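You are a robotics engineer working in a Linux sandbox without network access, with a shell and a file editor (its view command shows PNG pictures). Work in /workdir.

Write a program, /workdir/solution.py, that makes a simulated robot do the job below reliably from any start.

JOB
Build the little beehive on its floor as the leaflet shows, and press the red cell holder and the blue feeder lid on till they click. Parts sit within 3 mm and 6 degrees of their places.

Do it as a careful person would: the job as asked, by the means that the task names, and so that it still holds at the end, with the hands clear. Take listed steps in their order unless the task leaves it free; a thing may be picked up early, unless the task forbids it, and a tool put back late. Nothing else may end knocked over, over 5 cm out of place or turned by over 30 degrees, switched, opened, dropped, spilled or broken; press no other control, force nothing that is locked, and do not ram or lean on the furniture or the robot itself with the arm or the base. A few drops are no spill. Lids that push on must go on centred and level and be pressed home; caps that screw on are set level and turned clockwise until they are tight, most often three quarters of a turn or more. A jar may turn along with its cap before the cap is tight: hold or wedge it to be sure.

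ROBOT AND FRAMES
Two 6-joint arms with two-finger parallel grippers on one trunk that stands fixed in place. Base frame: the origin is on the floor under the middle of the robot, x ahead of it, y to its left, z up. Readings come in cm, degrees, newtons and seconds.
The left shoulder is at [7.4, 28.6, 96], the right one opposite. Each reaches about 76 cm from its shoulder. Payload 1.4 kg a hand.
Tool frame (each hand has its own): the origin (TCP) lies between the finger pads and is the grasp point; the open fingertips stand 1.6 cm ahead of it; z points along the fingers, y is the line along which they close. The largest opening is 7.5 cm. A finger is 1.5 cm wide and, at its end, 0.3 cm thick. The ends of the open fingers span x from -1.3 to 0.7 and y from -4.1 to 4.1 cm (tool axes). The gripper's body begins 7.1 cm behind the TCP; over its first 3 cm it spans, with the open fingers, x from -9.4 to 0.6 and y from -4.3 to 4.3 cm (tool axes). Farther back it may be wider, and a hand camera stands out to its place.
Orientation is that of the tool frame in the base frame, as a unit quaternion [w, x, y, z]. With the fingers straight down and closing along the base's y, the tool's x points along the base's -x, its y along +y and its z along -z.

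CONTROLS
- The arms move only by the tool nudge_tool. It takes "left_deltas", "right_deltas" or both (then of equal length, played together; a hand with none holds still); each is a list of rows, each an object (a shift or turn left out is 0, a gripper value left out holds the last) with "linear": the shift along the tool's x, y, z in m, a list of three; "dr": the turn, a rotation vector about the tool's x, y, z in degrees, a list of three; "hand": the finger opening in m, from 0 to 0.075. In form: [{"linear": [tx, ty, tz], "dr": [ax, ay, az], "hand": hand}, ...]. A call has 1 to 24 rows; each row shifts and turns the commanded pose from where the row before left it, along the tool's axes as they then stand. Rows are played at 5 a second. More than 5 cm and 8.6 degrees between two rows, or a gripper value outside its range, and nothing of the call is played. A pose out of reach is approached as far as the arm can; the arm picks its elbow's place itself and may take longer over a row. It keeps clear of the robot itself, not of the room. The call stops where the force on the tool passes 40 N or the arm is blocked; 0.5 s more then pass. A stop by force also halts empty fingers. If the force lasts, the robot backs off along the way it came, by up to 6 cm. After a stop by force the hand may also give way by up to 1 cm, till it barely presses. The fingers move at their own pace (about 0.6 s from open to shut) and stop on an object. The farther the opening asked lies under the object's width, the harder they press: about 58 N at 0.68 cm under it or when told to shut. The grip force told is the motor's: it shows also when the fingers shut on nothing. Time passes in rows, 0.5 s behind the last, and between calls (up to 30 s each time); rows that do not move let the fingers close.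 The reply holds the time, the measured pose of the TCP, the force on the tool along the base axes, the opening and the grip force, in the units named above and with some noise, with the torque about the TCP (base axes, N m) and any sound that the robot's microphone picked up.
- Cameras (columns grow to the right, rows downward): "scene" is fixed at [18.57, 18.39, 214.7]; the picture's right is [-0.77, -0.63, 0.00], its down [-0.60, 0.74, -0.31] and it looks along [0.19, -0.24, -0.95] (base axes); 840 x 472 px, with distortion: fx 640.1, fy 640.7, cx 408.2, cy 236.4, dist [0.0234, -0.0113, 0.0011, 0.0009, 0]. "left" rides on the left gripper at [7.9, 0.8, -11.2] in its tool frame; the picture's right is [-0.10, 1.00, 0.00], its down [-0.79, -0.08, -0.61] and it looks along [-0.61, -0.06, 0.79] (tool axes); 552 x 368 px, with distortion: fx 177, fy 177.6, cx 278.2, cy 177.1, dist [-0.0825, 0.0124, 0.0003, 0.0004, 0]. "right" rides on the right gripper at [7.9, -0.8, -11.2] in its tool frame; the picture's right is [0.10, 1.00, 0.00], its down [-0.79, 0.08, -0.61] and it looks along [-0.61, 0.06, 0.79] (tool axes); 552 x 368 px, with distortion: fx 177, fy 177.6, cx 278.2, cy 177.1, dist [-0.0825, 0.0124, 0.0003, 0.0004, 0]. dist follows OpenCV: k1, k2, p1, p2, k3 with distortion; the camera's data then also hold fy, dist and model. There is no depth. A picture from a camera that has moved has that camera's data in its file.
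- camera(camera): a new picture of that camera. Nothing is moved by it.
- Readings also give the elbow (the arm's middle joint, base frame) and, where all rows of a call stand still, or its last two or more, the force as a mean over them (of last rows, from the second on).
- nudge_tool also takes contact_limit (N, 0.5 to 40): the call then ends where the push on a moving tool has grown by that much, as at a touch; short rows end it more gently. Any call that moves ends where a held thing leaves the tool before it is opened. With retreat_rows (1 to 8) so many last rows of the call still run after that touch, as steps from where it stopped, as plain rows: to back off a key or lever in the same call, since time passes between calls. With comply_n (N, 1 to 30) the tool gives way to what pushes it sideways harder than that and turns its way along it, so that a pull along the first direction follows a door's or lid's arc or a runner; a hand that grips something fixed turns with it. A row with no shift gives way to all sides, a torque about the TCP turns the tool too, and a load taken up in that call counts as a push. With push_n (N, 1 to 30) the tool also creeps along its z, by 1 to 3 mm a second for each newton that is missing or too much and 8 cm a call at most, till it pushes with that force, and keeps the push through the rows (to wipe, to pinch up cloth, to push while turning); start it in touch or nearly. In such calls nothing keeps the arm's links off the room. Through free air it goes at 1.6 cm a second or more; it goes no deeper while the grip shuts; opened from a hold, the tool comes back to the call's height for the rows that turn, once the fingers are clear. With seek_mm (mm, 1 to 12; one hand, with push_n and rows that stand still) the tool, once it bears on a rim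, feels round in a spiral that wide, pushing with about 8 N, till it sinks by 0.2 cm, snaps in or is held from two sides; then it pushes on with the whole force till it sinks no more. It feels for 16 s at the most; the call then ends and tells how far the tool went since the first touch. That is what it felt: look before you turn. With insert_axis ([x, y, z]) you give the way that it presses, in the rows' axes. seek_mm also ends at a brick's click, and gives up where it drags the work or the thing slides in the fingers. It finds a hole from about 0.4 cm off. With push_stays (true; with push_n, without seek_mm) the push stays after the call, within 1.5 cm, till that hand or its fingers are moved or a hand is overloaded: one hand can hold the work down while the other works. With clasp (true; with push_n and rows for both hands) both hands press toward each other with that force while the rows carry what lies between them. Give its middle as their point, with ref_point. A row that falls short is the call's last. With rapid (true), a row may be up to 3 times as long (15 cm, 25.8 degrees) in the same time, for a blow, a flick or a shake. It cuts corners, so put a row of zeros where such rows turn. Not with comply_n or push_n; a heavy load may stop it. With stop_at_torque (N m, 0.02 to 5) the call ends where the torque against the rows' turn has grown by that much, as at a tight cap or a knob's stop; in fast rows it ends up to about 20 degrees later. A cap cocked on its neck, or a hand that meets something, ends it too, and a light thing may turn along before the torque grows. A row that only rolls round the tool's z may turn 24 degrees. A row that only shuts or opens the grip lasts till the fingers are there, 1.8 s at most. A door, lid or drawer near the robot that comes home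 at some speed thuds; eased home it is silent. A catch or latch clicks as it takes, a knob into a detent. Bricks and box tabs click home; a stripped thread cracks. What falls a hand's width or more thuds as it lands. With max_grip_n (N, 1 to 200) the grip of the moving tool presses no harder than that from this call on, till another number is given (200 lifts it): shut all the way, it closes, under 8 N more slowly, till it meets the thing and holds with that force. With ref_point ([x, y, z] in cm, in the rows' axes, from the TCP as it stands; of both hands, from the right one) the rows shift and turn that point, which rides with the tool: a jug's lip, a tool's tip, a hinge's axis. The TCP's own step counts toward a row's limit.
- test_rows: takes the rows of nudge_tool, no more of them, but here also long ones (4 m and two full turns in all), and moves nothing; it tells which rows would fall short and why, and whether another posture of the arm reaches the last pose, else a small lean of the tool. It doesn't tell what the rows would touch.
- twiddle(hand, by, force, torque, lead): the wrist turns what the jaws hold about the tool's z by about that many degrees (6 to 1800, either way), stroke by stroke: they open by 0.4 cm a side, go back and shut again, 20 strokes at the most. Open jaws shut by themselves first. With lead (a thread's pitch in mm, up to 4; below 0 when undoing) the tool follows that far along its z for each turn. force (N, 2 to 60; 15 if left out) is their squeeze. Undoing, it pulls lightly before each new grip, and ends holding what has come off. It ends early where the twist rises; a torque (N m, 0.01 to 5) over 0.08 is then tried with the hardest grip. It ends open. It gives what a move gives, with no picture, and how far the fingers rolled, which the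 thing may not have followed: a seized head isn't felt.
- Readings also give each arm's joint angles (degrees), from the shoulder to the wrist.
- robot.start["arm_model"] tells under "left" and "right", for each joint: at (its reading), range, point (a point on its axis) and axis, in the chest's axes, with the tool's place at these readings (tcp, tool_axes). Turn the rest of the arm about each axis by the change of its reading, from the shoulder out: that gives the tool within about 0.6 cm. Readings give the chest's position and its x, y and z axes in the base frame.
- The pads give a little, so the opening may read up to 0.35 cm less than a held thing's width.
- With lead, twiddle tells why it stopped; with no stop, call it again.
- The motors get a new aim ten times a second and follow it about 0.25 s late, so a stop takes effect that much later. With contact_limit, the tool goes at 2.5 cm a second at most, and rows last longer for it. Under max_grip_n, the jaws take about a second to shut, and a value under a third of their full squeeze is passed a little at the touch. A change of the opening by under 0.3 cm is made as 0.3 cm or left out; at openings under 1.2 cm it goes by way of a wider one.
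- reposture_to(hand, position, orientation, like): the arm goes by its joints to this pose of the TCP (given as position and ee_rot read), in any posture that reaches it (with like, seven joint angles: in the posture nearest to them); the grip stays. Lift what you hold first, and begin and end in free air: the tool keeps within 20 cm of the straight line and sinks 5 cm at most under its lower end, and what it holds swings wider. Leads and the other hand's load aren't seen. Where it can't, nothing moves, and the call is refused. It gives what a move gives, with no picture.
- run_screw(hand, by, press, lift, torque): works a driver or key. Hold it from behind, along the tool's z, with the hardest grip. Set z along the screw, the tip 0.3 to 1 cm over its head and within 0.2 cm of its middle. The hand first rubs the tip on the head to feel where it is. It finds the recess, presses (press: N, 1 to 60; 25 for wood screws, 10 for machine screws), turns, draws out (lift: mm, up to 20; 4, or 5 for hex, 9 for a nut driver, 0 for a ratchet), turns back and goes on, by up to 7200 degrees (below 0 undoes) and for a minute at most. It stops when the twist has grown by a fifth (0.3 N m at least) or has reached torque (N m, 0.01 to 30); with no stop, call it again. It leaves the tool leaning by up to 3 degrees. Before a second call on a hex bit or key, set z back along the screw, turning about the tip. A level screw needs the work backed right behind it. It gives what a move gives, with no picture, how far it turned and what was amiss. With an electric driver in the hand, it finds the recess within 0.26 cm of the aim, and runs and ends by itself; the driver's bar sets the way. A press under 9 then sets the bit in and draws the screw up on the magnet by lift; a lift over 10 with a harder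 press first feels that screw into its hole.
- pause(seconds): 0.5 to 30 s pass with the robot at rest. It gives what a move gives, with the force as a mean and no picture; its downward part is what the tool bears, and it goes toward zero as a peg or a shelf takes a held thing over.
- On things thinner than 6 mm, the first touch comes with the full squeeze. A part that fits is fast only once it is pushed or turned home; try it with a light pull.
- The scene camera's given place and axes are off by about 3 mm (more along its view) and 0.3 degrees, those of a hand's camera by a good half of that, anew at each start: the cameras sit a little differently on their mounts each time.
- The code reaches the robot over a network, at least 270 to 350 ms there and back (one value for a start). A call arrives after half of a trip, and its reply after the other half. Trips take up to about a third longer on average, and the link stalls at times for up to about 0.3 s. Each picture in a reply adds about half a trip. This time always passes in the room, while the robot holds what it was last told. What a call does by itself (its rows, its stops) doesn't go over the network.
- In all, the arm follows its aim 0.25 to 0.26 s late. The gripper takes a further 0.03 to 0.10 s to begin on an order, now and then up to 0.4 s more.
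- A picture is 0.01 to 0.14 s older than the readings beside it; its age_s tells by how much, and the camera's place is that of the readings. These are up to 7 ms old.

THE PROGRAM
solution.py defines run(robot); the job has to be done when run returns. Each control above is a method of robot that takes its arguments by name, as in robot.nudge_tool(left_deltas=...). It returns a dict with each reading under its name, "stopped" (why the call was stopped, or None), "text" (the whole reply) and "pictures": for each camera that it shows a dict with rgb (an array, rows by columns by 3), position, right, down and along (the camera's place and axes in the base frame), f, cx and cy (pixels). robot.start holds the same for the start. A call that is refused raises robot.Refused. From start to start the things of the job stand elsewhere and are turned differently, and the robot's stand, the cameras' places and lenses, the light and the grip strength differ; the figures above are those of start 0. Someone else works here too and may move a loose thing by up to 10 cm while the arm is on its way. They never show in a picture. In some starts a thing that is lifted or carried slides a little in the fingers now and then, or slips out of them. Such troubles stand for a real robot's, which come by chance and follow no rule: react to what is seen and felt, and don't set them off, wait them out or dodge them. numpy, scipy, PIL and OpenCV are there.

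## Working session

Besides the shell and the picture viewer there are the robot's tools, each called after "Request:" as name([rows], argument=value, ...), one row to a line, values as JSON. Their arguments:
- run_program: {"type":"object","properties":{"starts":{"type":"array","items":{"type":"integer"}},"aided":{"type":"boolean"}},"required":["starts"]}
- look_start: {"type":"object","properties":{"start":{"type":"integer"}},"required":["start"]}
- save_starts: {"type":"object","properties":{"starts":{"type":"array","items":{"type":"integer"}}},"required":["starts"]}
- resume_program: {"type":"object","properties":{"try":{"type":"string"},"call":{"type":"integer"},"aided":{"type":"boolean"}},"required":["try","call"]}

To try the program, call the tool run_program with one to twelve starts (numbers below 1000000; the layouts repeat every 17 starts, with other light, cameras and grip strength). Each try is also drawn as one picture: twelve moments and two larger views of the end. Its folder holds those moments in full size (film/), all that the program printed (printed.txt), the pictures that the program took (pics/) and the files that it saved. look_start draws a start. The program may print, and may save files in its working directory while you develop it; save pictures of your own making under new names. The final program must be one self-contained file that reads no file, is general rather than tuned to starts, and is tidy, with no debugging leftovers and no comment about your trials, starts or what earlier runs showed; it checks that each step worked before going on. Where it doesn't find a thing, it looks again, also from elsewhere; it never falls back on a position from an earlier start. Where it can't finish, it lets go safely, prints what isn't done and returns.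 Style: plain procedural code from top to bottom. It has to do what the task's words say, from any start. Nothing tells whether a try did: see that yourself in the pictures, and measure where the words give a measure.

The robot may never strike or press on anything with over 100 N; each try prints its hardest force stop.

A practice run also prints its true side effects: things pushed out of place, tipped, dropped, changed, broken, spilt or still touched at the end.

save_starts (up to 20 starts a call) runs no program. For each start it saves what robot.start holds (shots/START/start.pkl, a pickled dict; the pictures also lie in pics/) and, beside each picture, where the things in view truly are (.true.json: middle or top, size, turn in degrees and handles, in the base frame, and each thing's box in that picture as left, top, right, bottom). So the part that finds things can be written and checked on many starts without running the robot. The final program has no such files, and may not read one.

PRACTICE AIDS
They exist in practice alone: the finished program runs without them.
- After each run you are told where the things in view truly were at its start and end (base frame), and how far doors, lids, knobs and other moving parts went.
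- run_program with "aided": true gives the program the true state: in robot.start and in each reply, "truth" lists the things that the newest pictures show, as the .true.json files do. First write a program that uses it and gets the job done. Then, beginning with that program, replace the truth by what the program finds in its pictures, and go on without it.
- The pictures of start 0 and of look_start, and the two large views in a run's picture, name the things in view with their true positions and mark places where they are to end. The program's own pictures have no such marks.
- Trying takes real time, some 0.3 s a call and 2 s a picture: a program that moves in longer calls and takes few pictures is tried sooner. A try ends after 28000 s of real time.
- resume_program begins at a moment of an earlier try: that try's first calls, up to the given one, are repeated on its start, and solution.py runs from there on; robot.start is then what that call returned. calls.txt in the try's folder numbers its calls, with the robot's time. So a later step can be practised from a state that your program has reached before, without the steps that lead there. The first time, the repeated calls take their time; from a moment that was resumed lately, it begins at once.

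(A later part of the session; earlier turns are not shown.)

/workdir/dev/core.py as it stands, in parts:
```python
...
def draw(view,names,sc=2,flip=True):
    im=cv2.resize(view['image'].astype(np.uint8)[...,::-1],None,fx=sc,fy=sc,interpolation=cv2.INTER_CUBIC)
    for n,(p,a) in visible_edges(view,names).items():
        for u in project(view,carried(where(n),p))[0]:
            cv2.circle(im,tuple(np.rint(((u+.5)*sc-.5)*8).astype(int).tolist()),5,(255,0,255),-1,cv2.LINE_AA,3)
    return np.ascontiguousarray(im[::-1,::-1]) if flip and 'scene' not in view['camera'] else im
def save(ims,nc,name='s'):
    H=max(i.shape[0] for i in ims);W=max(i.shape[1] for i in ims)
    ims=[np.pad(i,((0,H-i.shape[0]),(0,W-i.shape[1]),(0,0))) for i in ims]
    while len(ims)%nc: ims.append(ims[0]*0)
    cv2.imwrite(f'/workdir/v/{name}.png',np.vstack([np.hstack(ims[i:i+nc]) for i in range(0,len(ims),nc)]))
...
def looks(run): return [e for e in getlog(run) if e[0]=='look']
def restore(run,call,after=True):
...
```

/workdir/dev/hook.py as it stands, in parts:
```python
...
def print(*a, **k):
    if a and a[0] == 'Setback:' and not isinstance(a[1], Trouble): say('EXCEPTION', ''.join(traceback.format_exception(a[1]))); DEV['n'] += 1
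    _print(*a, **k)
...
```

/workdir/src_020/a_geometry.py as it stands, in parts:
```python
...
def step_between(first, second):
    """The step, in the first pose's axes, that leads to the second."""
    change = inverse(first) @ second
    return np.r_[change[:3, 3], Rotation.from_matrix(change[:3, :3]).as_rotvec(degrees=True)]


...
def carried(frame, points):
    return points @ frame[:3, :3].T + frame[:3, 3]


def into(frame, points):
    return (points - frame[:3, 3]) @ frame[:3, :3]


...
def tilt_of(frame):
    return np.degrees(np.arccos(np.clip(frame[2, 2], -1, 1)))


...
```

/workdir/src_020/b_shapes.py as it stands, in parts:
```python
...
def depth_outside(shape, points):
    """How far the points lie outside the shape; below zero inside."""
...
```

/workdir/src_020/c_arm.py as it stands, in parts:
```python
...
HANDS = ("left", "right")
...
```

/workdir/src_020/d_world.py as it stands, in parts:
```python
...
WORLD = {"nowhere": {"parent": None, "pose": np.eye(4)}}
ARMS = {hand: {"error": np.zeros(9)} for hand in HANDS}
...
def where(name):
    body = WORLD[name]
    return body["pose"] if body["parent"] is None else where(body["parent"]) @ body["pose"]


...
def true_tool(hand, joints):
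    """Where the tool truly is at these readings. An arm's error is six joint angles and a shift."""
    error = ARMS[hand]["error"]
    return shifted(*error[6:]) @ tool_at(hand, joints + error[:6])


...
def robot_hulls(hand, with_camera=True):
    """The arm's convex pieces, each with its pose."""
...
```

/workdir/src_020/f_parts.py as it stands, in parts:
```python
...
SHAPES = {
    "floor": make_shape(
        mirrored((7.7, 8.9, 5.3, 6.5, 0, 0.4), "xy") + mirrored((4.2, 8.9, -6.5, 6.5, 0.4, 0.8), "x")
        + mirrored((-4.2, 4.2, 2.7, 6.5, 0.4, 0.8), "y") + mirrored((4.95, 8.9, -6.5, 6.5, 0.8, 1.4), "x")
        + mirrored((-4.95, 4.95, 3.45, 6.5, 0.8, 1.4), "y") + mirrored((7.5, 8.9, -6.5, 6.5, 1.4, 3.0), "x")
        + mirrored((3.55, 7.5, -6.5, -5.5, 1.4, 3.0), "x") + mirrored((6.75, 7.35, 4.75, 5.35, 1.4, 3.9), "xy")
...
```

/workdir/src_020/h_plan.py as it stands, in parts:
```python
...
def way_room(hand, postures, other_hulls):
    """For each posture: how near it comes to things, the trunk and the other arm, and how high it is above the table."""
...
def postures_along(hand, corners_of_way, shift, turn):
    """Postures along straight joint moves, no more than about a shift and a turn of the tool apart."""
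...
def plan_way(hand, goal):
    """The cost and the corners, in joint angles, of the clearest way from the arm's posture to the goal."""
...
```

Request:
run_program(starts=[18,25,32,28,19,21,23], aided=true)

```text
start 18: the program ran to its end; ended at 1763 s after 843 calls; force stops 0; side effects: none; picture: runs/020_start18/film.png
truly, at the start (base frame, cm): hive floor middle [62.2, -10.4, 75.9], turned 12.0 degrees; floor grille middle [37.6, -0.6, 74.8], turned -87.0 degrees; entrance block middle [31.5, 8.1, 74.8], turned 83.0 degrees; brood box middle [62.2, -31.7, 78.9], turned -79.0 degrees; comb frame middle [40.1, -19.6, 79.0], turned -88.0 degrees; comb frame middle [40.2, -23.0, 79.0], turned -88.0 degrees; comb frame middle [40.4, -29.8, 79.0], turned -88.0 degrees; comb frame middle [40.5, -33.2, 79.0], turned -88.0 degrees; dummy board middle [40.3, -26.4, 79.0], turned -88.0 degrees; crown board middle [41.0, 17.0, 75.2], turned -90.0 degrees; feeder dish middle [35.4, -10.8, 75.5], turned -98.0 degrees; feeder cup middle [50.0, -26.2, 74.9], turned 16.0 degrees; hive roof middle [60.0, 19.7, 77.9], turned -72.0 degrees; queen cell holder middle [46.2, 2.9, 75.0], turned -39.0 degrees; feeder lid middle [42.7, 31.5, 74.9], turned 154.0 degrees; float middle [39.0, 47.0, 75.1], turned -90.0 degrees
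truly, at the end (base frame, cm): hive floor middle [42.3, -6.1, 75.9], turned -15.0 degrees; entrance block middle [41.1, -10.4, 76.2], turned -16.0 degrees; brood box middle [42.8, -4.6, 81.9], turned -15.0 degrees; hive roof middle [42.9, -4.7, 89.3], turned -15.0 degrees; frame stand middle [40.3, -26.4, 78.1], turned -88.0 degrees; float middle [39.0, 47.0, 75.1], turned -90.0 degrees; bowl hood middle [39.0, 56.5, 77.4], turned -90.0 degrees
Setback: the right arm was hindered
built 14 cpu 251

start 25: the program ran to its end; ended at 1892 s after 937 calls; force stops 0; side effects: none; picture: runs/020_start25/film.png
truly, at the start (base frame, cm): hive floor middle [67.1, -5.8, 75.9], turned -109.0 degrees; floor grille middle [41.5, 0.5, 74.8], turned -83.0 degrees; entrance block middle [51.5, 2.1, 74.8], turned 36.0 degrees; brood box middle [69.7, -29.0, 78.9], turned -97.0 degrees; comb frame middle [43.6, -20.9, 79.0], turned -88.0 degrees; comb frame middle [43.7, -24.3, 79.0], turned -88.0 degrees; comb frame middle [43.9, -31.1, 79.0], turned -88.0 degrees; comb frame middle [44.0, -34.5, 79.0], turned -88.0 degrees; dummy board middle [43.8, -27.7, 79.0], turned -88.0 degrees; crown board middle [47.5, 19.1, 75.2], turned -84.0 degrees; feeder dish middle [42.9, -13.9, 75.5], turned -84.0 degrees; feeder cup middle [55.8, -33.6, 74.9], turned 5.0 degrees; hive roof middle [67.3, 24.0, 77.9], turned -96.0 degrees; queen cell holder middle [52.5, -9.9, 75.0], turned -113.0 degrees; feeder lid middle [44.4, 39.0, 74.9], turned -107.0 degrees; frame stand middle [43.8, -27.7, 78.1], turned -88.0 degrees
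truly, at the end (base frame, cm): hive floor middle [45.1, -4.0, 75.9], turned -90.0 degrees; entrance block middle [40.6, -4.1, 76.2], turned 90.0 degrees; brood box middle [46.6, -4.1, 81.9], turned -90.0 degrees; hive roof middle [46.7, -4.0, 89.3], turned 90.0 degrees; frame stand middle [43.9, -27.7, 78.1], turned -89.0 degrees; float middle [44.0, 47.0, 75.1], turned -90.0 degrees; bowl hood middle [44.0, 56.5, 77.4], turned -90.0 degrees
Setback: the crown won't go in
Setback: the fingers missed the roof
built 14 cpu 283

start 32: the program ran to its end; ended at 1807 s after 892 calls; force stops 0; side effects: none; picture: runs/020_start32/film.png
truly, at the start (base frame, cm): hive floor middle [62.7, -12.4, 75.9], turned -178.0 degrees; floor grille middle [42.8, -1.9, 74.8], turned -81.0 degrees; entrance block middle [52.5, 1.0, 74.8], turned -2.0 degrees; brood box middle [62.3, -33.4, 78.9], turned -87.0 degrees; comb frame middle [44.1, -26.6, 79.0], turned -88.0 degrees; comb frame middle [44.2, -30.0, 79.0], turned -88.0 degrees; comb frame middle [44.4, -36.8, 79.0], turned -88.0 degrees; comb frame middle [44.5, -40.2, 79.0], turned -88.0 degrees; dummy board middle [44.3, -33.4, 79.0], turned -88.0 degrees; crown board middle [46.2, 16.8, 75.2], turned -86.0 degrees; feeder dish middle [42.2, -19.6, 75.5], turned -102.0 degrees; feeder cup middle [49.5, -18.6, 74.9], turned -81.0 degrees; hive roof middle [66.7, 15.2, 77.9], turned -102.0 degrees; queen cell holder middle [49.8, -10.5, 75.0], turned -115.0 degrees; feeder lid middle [44.5, 32.0, 74.9], turned 134.0 degrees; bowl hood middle [44.0, 51.5, 77.4], turned -90.0 degrees
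truly, at the end (base frame, cm): hive floor middle [45.7, -3.9, 75.9], turned 180.0 degrees; brood box middle [45.7, -5.4, 81.9], turned 0.0 degrees; feeder dish middle [49.8, -14.9, 77.0], turned 172.0 degrees; hive roof middle [45.8, -5.4, 89.3], turned -1.0 degrees; feeder lid middle [49.5, -16.9, 77.0], turned 171.0 degrees; frame stand middle [44.4, -33.4, 78.1], turned -88.0 degrees; float middle [44.0, 42.0, 75.1], turned -90.0 degrees; bowl hood middle [44.0, 51.5, 77.4], turned -90.0 degrees
Setback: the right hand is blocked
Setback: the lid doesn't sit right
Setback: the fingers missed the roof
built 14 cpu 286

start 28: the program ran to its end; ended at 1921 s after 898 calls; force stops 0; side effects: none; picture: runs/020_start28/film.png
truly, at the start (base frame, cm): hive floor middle [62.8, -16.3, 75.9], turned -86.0 degrees; floor grille middle [42.7, -12.4, 74.8], turned -86.0 degrees; entrance block middle [50.7, -14.8, 74.8], turned -73.0 degrees; brood box middle [70.9, -40.9, 78.9], turned -90.0 degrees; comb frame middle [47.4, -32.6, 79.0], turned -85.0 degrees; comb frame middle [47.7, -36.0, 79.0], turned -85.0 degrees; comb frame middle [48.3, -42.8, 79.0], turned -85.0 degrees; comb frame middle [48.6, -46.1, 79.0], turned -85.0 degrees; dummy board middle [48.0, -39.4, 79.0], turned -85.0 degrees; crown board middle [44.5, 8.6, 75.2], turned -85.0 degrees; feeder dish middle [38.7, -24.0, 75.5], turned -133.0 degrees; feeder cup middle [37.5, -34.5, 74.9], turned 14.0 degrees; hive roof middle [63.0, 7.5, 77.9], turned -96.0 degrees; queen cell holder middle [48.7, -21.6, 75.0], turned -96.0 degrees; feeder lid middle [45.7, 24.9, 74.9], turned 88.0 degrees; frame stand middle [48.0, -39.4, 78.1], turned -85.0 degrees
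truly, at the end (base frame, cm): hive floor middle [44.8, -16.0, 75.9], turned -90.0 degrees; entrance block middle [40.3, -16.1, 76.2], turned 91.0 degrees; brood box middle [46.3, -16.0, 81.9], turned -90.0 degrees; hive roof middle [46.4, -16.0, 89.3], turned -90.0 degrees; float middle [44.0, 37.0, 75.1], turned -90.0 degrees; frame stand middle [48.1, -39.4, 78.1], turned -85.0 degrees; bowl hood middle [45.7, 46.7, 77.4], turned -95.0 degrees; bowl base middle [44.0, 57.5, 78.6], turned -90.0 degrees
Setback: the dish isn't where it was expected
Setback: the box doesn't sit right
built 14 cpu 310

start 19: the program ran to its end; ended at 1834 s after 853 calls; force stops 0; side effects: none; picture: runs/020_start19/film.png
truly, at the start (base frame, cm): hive floor middle [59.9, -7.8, 75.9], turned 87.0 degrees; floor grille middle [32.3, 0.8, 74.8], turned -18.0 degrees; entrance block middle [41.7, -5.6, 74.8], turned -93.0 degrees; brood box middle [58.4, -31.6, 78.9], turned -167.0 degrees; comb frame middle [39.4, -21.8, 79.0], turned -90.0 degrees; comb frame middle [39.4, -25.2, 79.0], turned -90.0 degrees; comb frame middle [39.4, -32.0, 79.0], turned -90.0 degrees; comb frame middle [39.4, -35.4, 79.0], turned -90.0 degrees; dummy board middle [39.4, -28.6, 79.0], turned -90.0 degrees; crown board middle [36.5, 19.5, 75.2], turned -85.0 degrees; feeder dish middle [30.6, -13.1, 75.5], turned -96.0 degrees; feeder cup middle [46.4, -8.3, 74.9], turned -90.0 degrees; hive roof middle [60.4, 27.7, 77.9], turned 107.0 degrees; queen cell holder middle [47.7, -0.4, 75.0], turned -24.0 degrees; feeder lid middle [34.0, 36.8, 74.9], turned 70.0 degrees; frame stand middle [39.4, -28.6, 78.1], turned -90.0 degrees
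truly, at the end (base frame, cm): hive floor middle [42.9, -3.6, 75.9], turned 120.0 degrees; brood box middle [41.6, -4.3, 81.9], turned -60.0 degrees; hive roof middle [41.7, -4.4, 89.3], turned 120.0 degrees; frame stand middle [39.4, -28.6, 78.1], turned -90.0 degrees; float middle [34.0, 47.0, 75.1], turned -90.0 degrees; bowl hood middle [34.0, 56.5, 77.4], turned -90.0 degrees; cream spout middle [51.4, 49.0, 76.2], turned -90.0 degrees
Setback: the cup slipped out of the fingers
Setback: the right hand is blocked
built 14 cpu 313

start 21: the program ran to its end; ended at 1615 s after 799 calls; force stops 0; side effects: none; picture: runs/020_start21/film.png
truly, at the start (base frame, cm): hive floor middle [59.6, -13.2, 75.9], turned -85.0 degrees; floor grille middle [32.5, -5.5, 74.8], turned -90.0 degrees; entrance block middle [29.3, -20.3, 74.8], turned -127.0 degrees; brood box middle [56.1, -34.6, 78.9], turned 32.0 degrees; comb frame middle [36.7, -28.5, 79.0], turned -93.0 degrees; comb frame middle [36.5, -31.9, 79.0], turned -93.0 degrees; comb frame middle [36.1, -38.7, 79.0], turned -93.0 degrees; comb frame middle [35.9, -42.1, 79.0], turned -93.0 degrees; dummy board middle [36.3, -35.3, 79.0], turned -93.0 degrees; crown board middle [35.5, 11.5, 75.2], turned -80.0 degrees; feeder dish middle [40.0, -17.5, 75.5], turned -107.0 degrees; feeder cup middle [46.6, 4.2, 74.9], turned 171.0 degrees; hive roof middle [57.8, 16.3, 77.9], turned -174.0 degrees; queen cell holder middle [42.4, -5.5, 75.0], turned 86.0 degrees; feeder lid middle [37.9, 31.6, 74.9], turned -70.0 degrees; frame stand middle [36.3, -35.3, 78.1], turned -93.0 degrees
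truly, at the end (base frame, cm): hive floor middle [42.7, -12.1, 75.9], turned -75.0 degrees; entrance block middle [38.4, -13.3, 76.2], turned 105.0 degrees; brood box middle [44.1, -11.7, 81.9], turned 105.0 degrees; hive roof middle [44.2, -11.8, 89.3], turned 105.0 degrees; frame stand middle [36.4, -35.3, 78.1], turned -93.0 degrees; float middle [34.0, 42.0, 75.1], turned -90.0 degrees; bowl hood middle [34.0, 51.5, 77.4], turned -90.0 degrees; cream spout middle [51.4, 44.0, 76.2], turned -90.0 degrees; bowl base middle [34.0, 62.5, 78.6], turned -90.0 degrees
Setback: the lid isn't where it was expected
built 14 cpu 262

start 23: the program ran to its end; ended at 1987 s after 932 calls; force stops 0; side effects: none; picture: runs/020_start23/film.png
truly, at the start (base frame, cm): hive floor middle [53.5, -2.5, 75.9], turned 96.0 degrees; floor grille middle [31.0, 0.9, 74.8], turned -94.0 degrees; entrance block middle [39.6, 3.5, 74.8], turned -111.0 degrees; brood box middle [62.0, -28.8, 78.9], turned -88.0 degrees; comb frame middle [36.7, -21.6, 79.0], turned -89.0 degrees; comb frame middle [36.8, -24.9, 79.0], turned -89.0 degrees; comb frame middle [36.9, -31.7, 79.0], turned -89.0 degrees; comb frame middle [37.0, -35.1, 79.0], turned -89.0 degrees; dummy board middle [36.9, -28.3, 79.0], turned -89.0 degrees; crown board middle [33.5, 18.5, 75.2], turned 92.0 degrees; feeder dish middle [30.9, -14.2, 75.5], turned -111.0 degrees; feeder cup middle [49.6, -33.2, 74.9], turned 85.0 degrees; hive roof middle [59.4, 25.3, 77.9], turned 13.0 degrees; queen cell holder middle [47.3, -15.7, 75.0], turned -96.0 degrees; feeder lid middle [38.6, 38.2, 74.9], turned -12.0 degrees; frame stand middle [36.9, -28.3, 78.1], turned -89.0 degrees
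truly, at the end (base frame, cm): hive floor middle [37.8, -3.2, 75.9], turned 1.0 degrees; entrance block middle [37.8, -7.7, 76.2], turned -179.0 degrees; brood box middle [37.8, -1.8, 81.9], turned 1.0 degrees; hive roof middle [37.9, -1.8, 89.3], turned 0.0 degrees; frame stand middle [36.9, -28.3, 78.1], turned -89.0 degrees; float middle [34.0, 47.0, 75.1], turned -90.0 degrees; bowl hood middle [34.0, 56.5, 77.4], turned -90.0 degrees; cream spout middle [51.4, 49.0, 76.2], turned -90.0 degrees
Setback: the block isn't where it was expected
Setback: the frame 2 doesn't sit right
Setback: the frame 3 doesn't sit right
built 14 cpu 329
```

```bash
cd /workdir; for s in 18 25 32 28 19 21 23; do echo "== $s"; grep -E "TROUBLE|EXCEPTION|RESYNC|STOPPED|TEXT|SKIP|REFUSED" runs/020_start$s/trace.txt | cut -c1-220; done
```

```text
== 18
[276 610s] TEXT right hand out of reach, approached as far as the arm can: row 1 (row 1: the arm can't take that pose from this posture; short by 0.0 cm and 4.0 degrees)
[277 611s] RESYNC right
[277 611s] TROUBLE the right arm was hindered
[666 1390s] TEXT heard: snap
[792 1656s] TEXT heard: snap
== 25
[644 1290s] TROUBLE the crown won't go in
[724 1450s] TEXT heard: snap
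[844 1692s] TEXT heard: snap
[862 1731s] TROUBLE the fingers missed the roof
== 32
[90 220s] TROUBLE the right hand is blocked
[654 1336s] TEXT heard: snap
[772 1569s] STOPPED nudge_tool stopped in row 6 (left hand): the arm was blocked; the commanded pose is now the measured one
[772 1569s] TEXT stopped in row 6 (left hand): the arm was blocked; the commanded pose is now the measured one
[773 1570s] RESYNC left
[773 1570s] TROUBLE the left arm was hindered
[779 1578s] TROUBLE the lid doesn't sit right
[814 1645s] TEXT heard: snap
[829 1676s] TROUBLE the fingers missed the roof
[853 1733s] TEXT heard: thud
== 28
[41 114s] TROUBLE the dish isn't where it was expected
[307 716s] TROUBLE the box doesn't sit right
[707 1516s] TEXT heard: snap
[827 1772s] STOPPED nudge_tool stopped in row 6 (left hand): the arm was blocked; the commanded pose is now the measured one
[827 1772s] TEXT heard: snap
[827 1772s] TEXT stopped in row 6 (left hand): the arm was blocked; the commanded pose is now the measured one
[828 1773s] RESYNC left
[828 1773s] TROUBLE the left arm was hindered
== 19
[96 247s] STOPPED nudge_tool stopped in row 8 (right hand): the held thing left the tool; the commanded pose is now the measured one
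[96 247s] TEXT stopped in row 8 (right hand): the held thing left the tool; the commanded pose is now the measured one
[97 248s] RESYNC right
[97 248s] TROUBLE the cup slipped out of the fingers
[647 1397s] TEXT heard: snap
[703 1513s] TROUBLE the right hand is blocked
[797 1716s] TEXT heard: snap
== 21
[584 1179s] TEXT heard: snap
[665 1342s] TROUBLE the lid isn't where it was expected
[723 1468s] TEXT heard: snap
== 23
[62 170s] TROUBLE the block isn't where it was expected
[394 918s] TROUBLE the frame 2 doesn't sit right
[528 1171s] TROUBLE the frame 3 doesn't sit right
[770 1660s] TEXT heard: snap
[879 1880s] TEXT heard: snap
```

View /workdir/runs/020_start32/film.png

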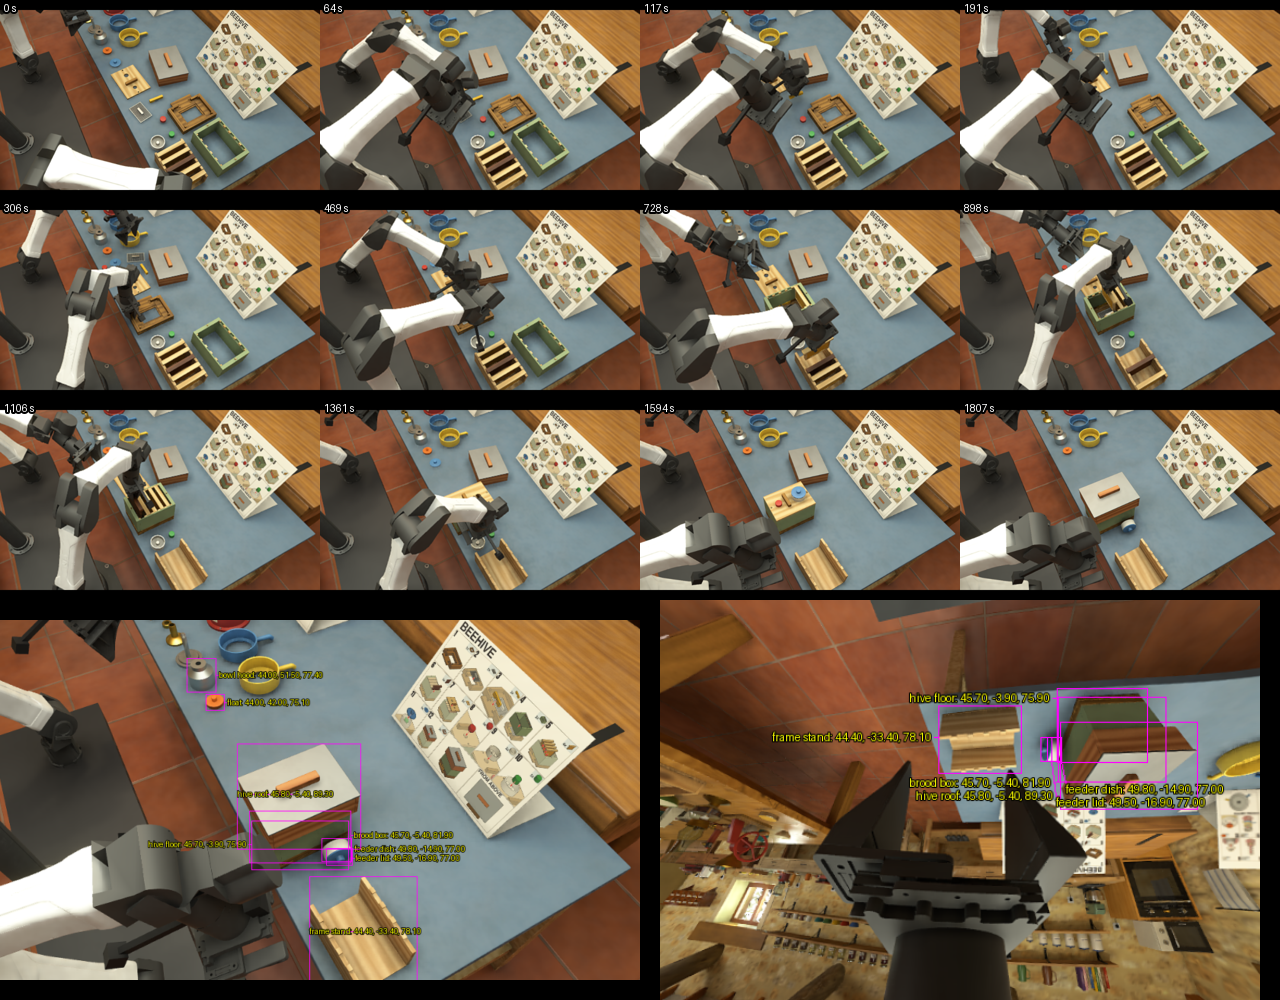

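```bash
cd /workdir && sed -n '/^\[819 /,/^\[862 /p' runs/020_start32/trace.txt | grep -v "\] plan " | cut -c1-230; grep "plan roof" runs/020_start32/trace.txt | cut -c1-100 | uniq | tail -12
```

```text
[820 1656s] plan roof None
[820 1656s] plan roof ('left', '16.9 pitch 52 open 7.4 45')
[840 1694s] plan roof None
[840 1694s] plan roof ('left', '17.0 pitch 60 open 6.4 30')
```

```bash
cd /workdir && sed -n '/^\[850 /,/^\[905 /p' runs/020_start25/trace.txt | grep -v "\] plan " | cut -c1-200 | head -64
```

```text
[850 1702s] look 1.0s all 0.85 l:0.04,0.1 r:0.03,0.0 | floor n219 s0.67 c0.56 e0.86 d0.01,0.0 | dish n262 s0.93 c0.16 e0.95 d0.02,0.0 | lid n427 s0.97 c0.98 e0.96 d0.04,1.2 MISS [-0.03 -0.01  0.02 -0.
[850 1702s] === build_in lid None
[852 1711s] travel right [-15. -32. 110.  78.   0.   0.] err [ 0.8  -0.8   0.57  0.07  0.1   0.3 ]
[855 1719s] travel left [-15.  62.  53.  28. -50. -49.] err [-0.14 -0.43  0.01  0.34  1.18  0.41]
[856 1719s] look 0.3s all 0.66 l:0.25,1.4 | roof n387 s0.67 c0.63 e0.67 d0.01,0.0
[857 1722s]    creep l  ask [ 0.16  0.62 -2.38] got [ 0.17  0.71 -2.41] dq [ 0.43  2.81  0.   -1.98 -0.88 -0.42] err [ 0.16  0.02 -0.15  0.25  0.35  0.02]
[858 1722s] look 0.2s all 0.72 l:0.21,0.3 | roof n390 s0.73 c0.67 e0.73 d0.01,0.0
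[859 1725s]    creep l  ask [ 0.07 -0.3  -2.11] got [ 0.13 -0.27 -1.82] dq [-0.37  2.5   0.   -2.01 -0.6  -0.69] err [ 0.03 -0.48  0.49 -0.51 -0.08 -0.02]
[860 1727s]    creep l  ask [-0.11 -0.07 -0.13] got [-0.19  0.06 -0.16] dq [0.   0.   0.   0.41 0.39 0.  ] err [ 0.03  0.15 -0.28  0.5  -0.29 -0.  ]
[861 1729s] grip left 0 0.0 45.3
[862 1731s] grip left 6.866666666666667 6.87 0.1
[862 1731s] TROUBLE the fingers missed the roof
[863 1733s] bear 0 [1.7, -0.6, -0.3] [66.66 24.04 83.03]
[864 1735s]    creep l  ask [ 0. -0.  1.] got [-0.06  0.01  0.53] dq [ 0.   -1.12  0.    0.84  0.    0.  ] err [-0.    0.44  0.09 -0.26  0.01 -0.  ]
[865 1738s]    creep l  ask [ 0.15 -0.04  2.96] got [ 0.31 -0.08  2.73] dq [ 0.   -2.05 -2.84  4.82  0.    0.  ] err [ 0.01  0.78 -1.03  0.28 -0.    0.  ]
[866 1740s]    creep l  ask [ 0.15 -0.04  3.48] got [ 0.27 -0.13  3.63] dq [ 0.   -1.63 -4.78  6.29  0.    0.  ] err [-0.05  0.02 -0.22 -0.19  0.    0.1 ]
[867 1742s] bear 0 [0.2, -1.1, 0.0] [ 21.22 -33.28 105.48]
[869 1747s] travel left [ 15. -32. 110.  78.   0.   0.] err [ 0.3  -0.64 -0.25 -0.39 -0.2   0.1 ]
[869 1747s] travel right [-15. -32. 110.  78.   0.   0.] err [ 1.23 -0.77  0.26  0.12  0.17  0.41]
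[872 1747s] look 1.5s all 0.77 l:0.67,1.5 r:0.50,1.0
[872 1747s] find roof 3 0.94 None [68.36 25.   74.  ] 74 tilt 0
[874 1758s] travel left [  4.  31. 101.   9.  32.  73.] err [-0.02 -0.82  0.28  0.63 -0.66 -0.3 ]
[877 1766s] travel right [39. 51. 55. 21.  3. 43.] err [-0.18 -0.86  0.46  0.51 -0.05 -0.37]
[879 1766s] look 0.7s all 0.85 l:0.45,0.9 r:1.28,0.9
[879 1766s] find roof 2 0.70 None [68.23 24.94 74.  ] 74 tilt 0
[882 1778s] travel right [-15. -32. 110.  78.   0.   0.] err [ 0.52 -0.71 -0.24  0.09  0.28  0.7 ]
[885 1786s] travel left [-15.  64.  49.  27. -48. -42.] err [ 0.21 -1.15  0.52  0.31  0.64  0.32]
[886 1786s] look 0.3s all 0.80 l:0.31,1.7 | roof n359 s0.81 c0.65 e0.81 d0.00,0.0
[887 1790s]    creep l  ask [ 0.41 -0.11 -3.09] got [ 0.39 -0.02 -2.58] dq [ 0.    4.98 -3.3   0.    0.    0.  ] err [ 0.08 -0.67  0.26  0.15 -0.01 -0.09]
[888 1792s]    creep l  ask [ 0.01 -0.   -0.52] got [ 0.06 -0.01 -0.31] dq [ 0.    0.57  0.   -0.4   0.    0.  ] err [ 0.01 -0.35  0.36 -0.35  0.02 -0.01]
[889 1792s] look 0.2s all 0.73 l:0.15,0.2 | roof n378 s0.74 c0.61 e0.73 d0.01,0.0
[890 1795s]    creep l  ask [-0.07  0.09 -2.39] got [-0.24  0.03 -2.54] dq [ 0.    2.61  0.   -1.46 -0.44 -0.93] err [-0.06 -0.15  0.44  0.11  0.1  -0.06]
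[891 1797s] grip left 0 1.95 57.8
[892 1800s]    creep l  ask [ 0.09 -0.01  3.48] got [-0.3   0.22  2.47] dq [ 0.   -3.81  0.    2.69  0.    0.39] err [ 0.1   0.71  0.4   0.16 -0.04  0.22]
[893 1800s] look 0.2s all 0.68 | roof n277 s0.69 c0.32 e0.69 d0.59,1.5
[893 1800s] === pick roof None
[897 1815s] travel left [-26.  35.  67.  43.  52.  41.] err [ 0.24 -0.43 -1.66  1.81 -1.2  -0.35]
[899 1821s] travel right [ 14.  10.  91.  47. -42. -52.] err [-0.13 -0.81  1.49 -0.42  0.84  0.91]
[901 1821s] look 1.2s all 0.79 l:0.17,2.4 r:0.46,1.0 | roof n592 s0.78 c0.39 e0.78 d0.02,0.1 MISS [-0.67 -0.02  8.32 -1.51  1.3   2.45] | floor n28 s0.57 c0.65 e0.82 d0.13,0.2 | box n43 s0.81 c0.95 e0
[902 1825s]    creep l  ask [-0.06 -0.46 -1.78] got [-0.05 -0.29 -1.32] dq [ 0.    0.    4.99 -5.3   2.35  2.06] err [ 0.11 -0.16 -0.92  1.09 -0.34 -0.26]
[903 1828s]    creep l  ask [ 0.02 -0.15 -2.23] got [ 0.05 -0.16 -1.95] dq [ 0.    0.    5.43 -5.85  0.59  0.  ] err [ 0.03 -0.15 -0.26  0.11  0.08  0.01]
[904 1830s]    creep l  ask [-0.11 -0.12 -0.25] got [-0.22 -0.11 -0.17] dq [-0.46  0.    0.    0.39 -1.11  0.39] err [ 0.09  0.01 -0.06  0.24  0.51  0.01]
[906 1830s] look 0.9s all 0.78 l:0.03,0.3 r:0.11,0.2 | roof n592 s0.76 c0.45 e0.76 d0.02,0.2 MISS [ 0.01 -0.24  4.92  0.05 -0.31 -0.77] | floor n18 s0.83 c0.57 e0.75 d0.05,0.3 | box n21 s0.71 c0.34 e0
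[907 1835s]    creep l  ask [ 0.34 -0.07 -2.79] got [ 0.34 -0.08 -2.57] dq [ 0.    1.08  4.6  -6.06 -0.52 -0.86] err [ 0.   -0.24  0.02 -0.1   0.04 -0.15]
[909 1835s] look 1.0s all 0.70 l:0.07,0.3 r:0.08,0.1 | roof n600 s0.70 c0.47 e0.70 d0.00,0.1 MISS [-0.02  0.05  2.34  0.01 -0.25 -0.44] | floor n8 s0.75 c0.00 e0.75 d0.01,0.2 | box n12 s0.83 c0.95 e0.
[910 1839s]    creep l RU ask [ 0.1  -0.07 -0.42] got [ 0.03 -0.05 -0.6 ] dq [ 0.    0.6   0.   -0.54  0.   -0.6 ] err [-0.01  0.21 -0.07  0.28  0.01 -0.09]
[911 1842s]    creep l RU ask [ 0.04 -0.    0.18] got [-0.01 -0.07  0.24] dq [ 0.   -0.21  0.    0.    0.    0.51] err [-0.09 -0.06 -0.03  0.04 -0.02 -0.02]
[912 1845s]    creep l RU ask [ 0.04  0.03 -0.04] got [ 0.13  0.05 -0.06] dq [ 0.    0.    0.    0.   -0.22  0.  ] err [-0.01  0.04 -0.09 -0.   -0.29  0.  ]
[913 1847s]    creep l RU ask [-0.06 -0.03  0.04] got [-0.05 -0.02  0.07] dq [ 0.    0.    0.    0.    0.21 -0.26] err [-0.   -0.05 -0.01  0.01 -0.1  -0.04]
[913 1847s] poised roof miss 0.472 h 0.53
[915 1847s] look 1.0s all 0.76 l:0.04,0.1 r:0.13,0.1 | roof n595 s0.76 c0.48 e0.76 d0.01,0.1 MISS [-0.06  0.14  1.99 -0.45  0.12  0.11] | floor n10 s0.70 c0.00 e0.75 d0.06,0.1 | box n9 s1.00 c0.81 e0.
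[916 1852s]    creep l RU ask [-0.06 -0.05 -0.08] got [ 0.06 -0.01 -0.15] dq [0.   0.16 0.   0.   0.38 0.28] err [ 0.05  0.1  -0.06 -0.03 -0.17  0.32]
[917 1855s]    creep l RU ask [-0.09 -0.04  0.05] got [-0.13 -0.09  0.07] dq [ 0.    0.    0.    0.    0.28 -0.49] err [-0.07 -0.04  0.01 -0.01 -0.   -0.  ]
[918 1857s]    creep l RU ask [ 0.03  0.02 -0.03] got [ 0.05  0.03 -0.02] dq [ 0.    0.    0.    0.   -0.16  0.  ] err [ 0.01  0.02 -0.05  0.03 -0.04 -0.01]
[918 1857s] poised roof miss 0.630 h 0.44
[920 1857s] look 1.1s all 0.74 l:0.01,0.1 r:0.02,0.1 | roof n599 s0.73 c0.50 e0.73 d0.00,0.0 MISS [ 0.03  0.11  1.89 -0.48 -0.08  0.02] | floor n11 s0.82 c0.00 e0.75 d0.01,0.1 | box n6 s1.00 c0.00 e0.
[921 1862s]    creep l  ask [-0.02  0.01 -0.93] got [-0.01 -0.03 -0.74] dq [0.   1.08 0.   0.   0.   0.  ] err [-0.06 -0.21 -0.04 -0.02 -0.11  0.  ]
[923 1862s] look 1.0s all 0.74 l:0.02,0.1 r:0.02,0.1 | roof n586 s0.74 c0.53 e0.74 d0.01,0.0 MISS [ 0.02  0.01  1.13 -1.26  0.35  0.09] | floor n10 s0.80 c0.00 e0.75 d0.02,0.1 | box n0 s0.00 c0.00 e0.
[924 1866s]    creep l  ask [-0.02  0.01 -0.5 ] got [ 0.01 -0.02 -0.21] dq [0.   0.58 0.   0.   0.   0.  ] err [-0.01 -0.28 -0.09  0.01  0.01 -0.  ]
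[926 1866s] look 1.0s all 0.75 l:0.01,0.0 r:0.01,0.0 | roof n587 s0.76 c0.53 e0.76 d0.01,0.1 MISS [ 0.04 -0.02  0.91 -1.44  0.4   0.17] | floor n10 s0.70 c0.00 e0.71 d0.01,0.1 | box n0 s0.00 c0.00 e0.
[926 1866s] === pass_rim roof None
[927 1870s]    creep l  ask [-0.14  0.08 -0.74] got [-0.03  0.02 -0.49] dq [ 0.   -0.82  3.43 -3.68  0.    0.41] err [-0.01  0.21 -0.94  0.78  0.    0.09]
[928 1872s]    creep l  ask [-0.03  0.01 -0.68] got [-0.03 -0.02 -0.32] dq [0.   0.79 0.   0.   0.   0.  ] err [-0.03 -0.38 -0.05  0.03  0.01 -0.01]
[929 1874s] grip left 4.15 4.14 0.0
```

```bash
cd /workdir && awk -F'[][ ]' '$2>=818 && $2<=862' runs/020_start32/trace.txt | grep -v "\] plan " | cut -c1-230
```

```text
[818 1656s]    creep r  ask [0.16 0.09 3.26] got [0.25 0.16 3.45] dq [ 0.    0.87 -8.87  8.03  0.    0.  ] err [ 0.02  0.12 -0.61  0.31 -0.01 -0.1 ]
[820 1656s] look 1.0s all 0.90 l:0.03,0.1 r:0.04,0.1 | floor n205 s0.81 c0.55 e0.89 d0.02,0.0 | dish n277 s0.92 c0.17 e0.93 d0.03,0.0 | lid n418 s0.94 c0.99 e0.93 d0.16,0.6 MISS [-0.03  0.   -0.02  0.47  0.89  0.  ]
[820 1656s] === build_in lid None
[822 1662s] travel left [-8. 59. 54. 25. 37. 36.] err [-0.13 -0.86 -0.43  0.27 -0.74 -0.26]
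[823 1662s] look 0.5s all 0.83 l:0.29,0.8 | roof n354 s0.81 c0.65 e0.81 d0.06,0.2
[824 1666s]    creep l  ask [-0.29  0.09 -3.11] got [-0.19  0.06 -2.31] dq [ 0.    1.89  2.75 -3.03  0.    1.09] err [-0.02 -0.66 -0.27  0.3  -0.01  0.02]
[825 1669s]    creep l  ask [-0.14  0.02 -0.8 ] got [-0.13 -0.03 -0.87] dq [0.   0.77 0.   0.   0.   0.  ] err [-0.04  0.22 -0.31  0.19  0.01 -0.  ]
[826 1669s] look 0.3s all 0.75 l:0.22,0.5 | roof n360 s0.66 c0.79 e0.66 d0.05,0.0
[827 1672s]    creep l  ask [-0.13  0.02 -2.26] got [-0.15 -0.04 -2.13] dq [ 0.    1.22  2.88 -4.06  0.    0.  ] err [-0.06 -0.21  0.15 -0.02 -0.    0.1 ]
[828 1674s] grip left 0 0.0 43.0
[829 1676s] grip left 7.4 7.45 0.0
[829 1676s] TROUBLE the fingers missed the roof
[830 1677s] bear 0 [0.2, -0.7, 0.6] [66.57 13.51 83.59]
[831 1679s]    creep l  ask [ 0.01 -0.    1.  ] got [-0.06  0.    0.38] dq [ 0.   -1.1   0.    0.71  0.    0.  ] err [-0.01  0.63  0.   -0.22 -0.01  0.  ]
[832 1682s]    creep l  ask [ 0.19 -0.03  3.1 ] got [ 0.12 -0.04  2.46] dq [ 0.   -1.93 -3.48  5.3   0.    0.  ] err [-0.02  0.83 -0.45  0.26 -0.   -0.01]
[833 1683s] bear 0 [-4.2, -1.9, -2.1] [50.07 -6.29 96.18]
[835 1689s] travel left [ 15. -32. 110.  78.   0.   0.] err [ 0.13 -0.68  0.01 -0.52  0.37  0.31]
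[837 1694s] travel right [-15. -32. 110.  78.   0.   0.] err [ 0.82 -0.36 -0.63  0.21  0.58  0.61]
[840 1694s] look 1.6s all 0.79 l:0.41,0.7 r:0.29,0.4
[842 1704s] travel left [-3. 68. 40. 38. 52. 50.] err [ 0.12 -1.18  0.86  0.26 -1.12 -0.42]
[843 1704s] look 0.4s all 0.74 l:0.66,0.6 | roof n273 s0.59 c0.75 e0.59 d0.78,5.4
[843 1704s] look BOLD2.5 0.4s all 0.73 l:0.68,0.5 | roof n287 s0.57 c0.75 e0.58 d0.75,5.4
[843 1704s] look BOLD5 0.4s all 0.74 l:0.77,0.5 | roof n278 s0.71 c0.77 e0.71 d0.52,6.8
[844 1709s]    creep l  ask [ 0.77 -1.51 -2.58] got [ 0.59 -1.51 -3.08] dq [ -1.99  -3.31  13.56 -17.36  -4.02  -8.97] err [ 0.04  0.2   0.59 -0.18  0.21  0.08]
[845 1711s]    creep l  ask [ 0.09 -0.02  0.54] got [ 0.01 -0.08  0.42] dq [ 0.   -0.52  0.    0.    0.   -0.4 ] err [-0.05  0.08  0.05  0.03  0.01 -0.11]
[846 1711s] look 0.4s all 0.75 l:0.18,0.2 | roof n297 s0.65 c0.85 e0.65 d0.03,0.3
[847 1714s]    creep l  ask [ 0.15  0.15 -1.93] got [ 0.1   0.26 -2.15] dq [ 0.    0.    5.21 -7.25 -0.77 -0.46] err [ 0.13  0.18  0.13 -0.09  0.15 -0.03]
[848 1716s] grip left 0 1.93 60.2
[849 1719s]    creep l  ask [ 0.13 -0.01  3.48] got [0.34 0.02 3.72] dq [ 0.   -3.03 -2.32  5.28  0.    0.  ] err [ 0.06  0.1  -0.51  0.    0.09  0.11]
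[850 1719s] look 0.4s all 0.70 l:0.24,0.3 | roof n204 s0.46 c0.62 e0.47 d0.28,7.2
[850 1719s] look BOLD2.5 0.4s all 0.59 l:0.17,3.4 | roof n272 s0.55 c0.64 e0.56 d1.09,1.8
[850 1719s] look BOLD5 0.4s all 0.53 l:0.46,3.5 | roof n288 s0.43 c0.59 e0.44 d1.94,9.4
[850 1719s] === pick roof None
[853 1733s] TEXT heard: thud
[853 1733s] travel left [-55.  26.  82.  23. -44. -36.] err [ 0.05 -0.59  0.52  0.33  0.11  0.29]
[855 1738s] travel right [ -3.  38.  69.  64. -53.   3.] err [-0.15 -0.25  0.19 -0.    1.02 -0.06]
[857 1738s] look 1.3s all 0.76 l:1.32,0.7 r:0.26,0.9 | roof n587 s0.70 c0.45 e0.70 d0.10,0.8 MISS [-0.49  0.81  6.74  0.63 -0.51  0.48] | floor n94 s0.78 c0.20 e0.80 d0.09,0.2 | box n80 s0.91 c0.98 e0.80 d0.03,0.0
[858 1742s]    creep l  ask [-0.4   0.62 -1.96] got [-0.37  0.71 -1.58] dq [ 0.   -1.45  6.69 -5.52  0.    0.84] err [ 0.1  -0.24 -0.49  0.69  0.03 -0.35]
[859 1744s]    creep l  ask [-0.02  0.03 -0.37] got [-0.04  0.15 -0.75] dq [ 0.    0.    0.9  -0.98  0.    0.  ] err [ 0.05 -0.01  0.83 -0.7  -0.02  0.11]
[860 1746s]    creep l  ask [-0.15 -0.28  0.29] got [-0.14 -0.23  0.31] dq [-0.65  0.    0.   -0.76 -1.04  0.9 ] err [ 0.01  0.01 -0.04  0.03 -0.04  0.49]
[862 1746s] look 1.0s all 0.76 l:0.24,0.2 r:0.04,0.2 | roof n580 s0.67 c0.49 e0.67 d0.03,0.1 MISS [ 0.16  0.06  4.8  -0.65  0.58 -0.14] | floor n97 s0.76 c0.23 e0.87 d0.01,0.0 | box n84 s0.88 c0.98 e0.88 d0.01,0.0
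```

```bash
cd /workdir/dev && export OMP_NUM_THREADS=1 OPENBLAS_NUM_THREADS=1; cat > /tmp/t8.py <<'E'
import sys; sys.path.insert(0,'/workdir/dev')
from core import *
run='020_start32'
L=[e for e in looks(run) if e[1]==850]
for e in L: print(e[8],step_between(e[3][0]['roof']['pose'],e[4][0]['roof']['pose']))
V,e=restore(run,857);true=WORLD['roof']['pose']
for x in L: print('inhand err',step_between(x[4][0]['roof']['pose'],true))
V,e=restore(run,850);W,A=copy.deepcopy(L[1][4])[:2];WORLD.update(W);[ARMS[h].update(A[h]) for h in HANDS]
goal=np.array([-55,26,82,23,-44,-36.])
c,way=plan_way('left',goal);print(c,np.round(way))
P=postures_along('left',way,3,12);g,h=way_room('left',P,robot_hulls('right'))
for p,a,b in zip(P,g,h):
    T=true_tool('left',p)@WORLD['roof']['pose'];pts=carried(T,SHAPES['roof']['points'])
    dd=min(depth_outside(SHAPES['roof'],into(T,carried(where(n),SHAPES[n]['points']))).min() for n in ('lid','dish','crown'))
    print(p.round(),f'gap {a:.1f} true gap {dd:.1f} h {b:.1f}',T[:3,3],f'{tilt_of(T):.0f}')
ims=[draw(V[0],['roof'],2)]
V,e=restore(run,826);ims.append(draw(V[0],['roof'],2))
save(ims,2)
E
python /tmp/t8.py; grep -E "^ *(851|852|853) " ../runs/020_start32/calls.txt
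```

```text
1 [-0.09  0.26  0.    4.47 -3.03 -4.76]
2.5 [-0.04  0.24 -1.06  1.47 -0.98 -0.15]
5 [-1.89 -0.04 -0.44  4.39  6.8  -4.73]
inhand err [ 0.05 -0.11 -1.14 -2.45  2.18  5.22]
inhand err [ 0.06 -0.01 -0.08  0.5   0.04  0.63]
inhand err [ 1.95  0.39 -0.5  -2.42 -7.65  5.36]
40.238660365952136 [[ -5.  60.  57.  18.  47.  40.]
 [ -5.  32.  57.  46.  47.  40.]
 [-10.   1.  88.  54.   1.   1.]
 [-55.  26.  82.  23. -44. -36.]
 [-55.  26.  82.  23. -44. -36.]]
[-5. 56. 57. 21. 47. 40.] gap 9.0 true gap 9.6 h 5.9 [67.53 14.36 80.58] 4
[-5. 53. 57. 25. 47. 40.] gap 8.9 true gap 9.1 h 8.7 [66.78 14.43 83.42] 4
[-5. 49. 57. 28. 47. 40.] gap 8.7 true gap 8.5 h 11.5 [65.86 14.51 86.2 ] 4
[-5. 46. 57. 32. 47. 40.] gap 7.7 true gap 7.8 h 14.2 [64.77 14.6  88.93] 4
[-5. 42. 57. 35. 47. 40.] gap 7.0 true gap 7.8 h 16.9 [63.52 14.71 91.58] 4
[-5. 39. 57. 39. 47. 40.] gap 7.4 true gap 8.5 h 19.5 [62.11 14.83 94.15] 4
[-5. 35. 57. 42. 47. 40.] gap 8.6 true gap 10.0 h 21.9 [60.54 14.97 96.63] 4
[-5. 32. 57. 46. 47. 40.] gap 10.3 true gap 11.8 h 24.3 [58.83 15.12 99.01] 4
[-5. 27. 61. 47. 40. 35.] gap 10.1 true gap 11.5 h 23.7 [56.32 16.49 98.85] 7
[-6. 23. 66. 48. 34. 29.] gap 10.2 true gap 11.5 h 22.7 [53.7  17.87 98.76] 12
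[-7. 19. 70. 49. 27. 23.] gap 10.6 true gap 11.8 h 21.9 [51.01 19.26 98.71] 16
[-8. 14. 75. 50. 21. 18.] gap 11.2 true gap 12.5 h 21.2 [48.3  20.64 98.69] 20
[-8. 10. 79. 52. 14. 12.] gap 11.0 true gap 13.6 h 20.7 [45.61 22.03 98.66] 23
[-9.  6. 83. 53.  7.  7.] gap 11.1 true gap 15.1 h 20.4 [42.96 23.43 98.62] 26
[-10.   1.  88.  54.   1.   1.] gap 10.8 true gap 17.0 h 19.9 [40.39 24.86 98.55] 27
[-13.   3.  87.  52.  -3.  -2.] gap 10.2 true gap 15.5 h 19.4 [41.65 23.22 98.05] 26
[-17.   5.  87.  49.  -6.  -5.] gap 9.6 true gap 13.8 h 19.0 [42.83 21.41 97.54] 25
[-20.   7.  86.  47.  -9.  -7.] gap 9.0 true gap 12.1 h 18.6 [43.9  19.43 97.04] 24
[-24.   9.  86.  44. -13. -10.] gap 8.3 true gap 10.2 h 18.3 [44.86 17.3  96.54] 22
[-27.  11.  86.  42. -16. -13.] gap 7.6 true gap 8.3 h 18.1 [45.67 15.03 96.05] 20
[-31.  13.  85.  40. -20. -16.] gap 5.6 true gap 6.6 h 17.9 [46.33 12.63 95.57] 18
[-34.  15.  85.  37. -23. -19.] gap 3.9 true gap 5.3 h 17.8 [46.83 10.12 95.1 ] 16
[-38.  17.  84.  35. -27. -22.] gap 3.5 true gap 4.5 h 17.8 [47.15  7.51 94.64] 14
[-41.  18.  84.  33. -30. -25.] gap 2.0 true gap 3.1 h 17.9 [47.27  4.82 94.19] 11
[-45.  20.  83.  30. -34. -27.] gap 1.9 true gap 2.0 h 18.0 [47.2   2.07 93.77] 9
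[-48.  22.  83.  28. -37. -30.] gap 1.9 true gap 2.0 h 18.2 [46.92 -0.72 93.37] 6
[-52.  24.  82.  25. -41. -33.] gap 1.3 true gap 2.0 h 18.4 [46.42 -3.53 92.99] 3
[-55.  26.  82.  23. -44. -36.] gap 0.7 true gap 2.0 h 18.6 [45.7  -6.34 92.64] 0
[-55.  26.  82.  23. -44. -36.] gap 0.7 true gap 2.0 h 18.6 [45.7  -6.34 92.64] 0
851 1721.8 s test_rows
852 1727.6 s nudge_tool
853 1733.0 s nudge_tool
```

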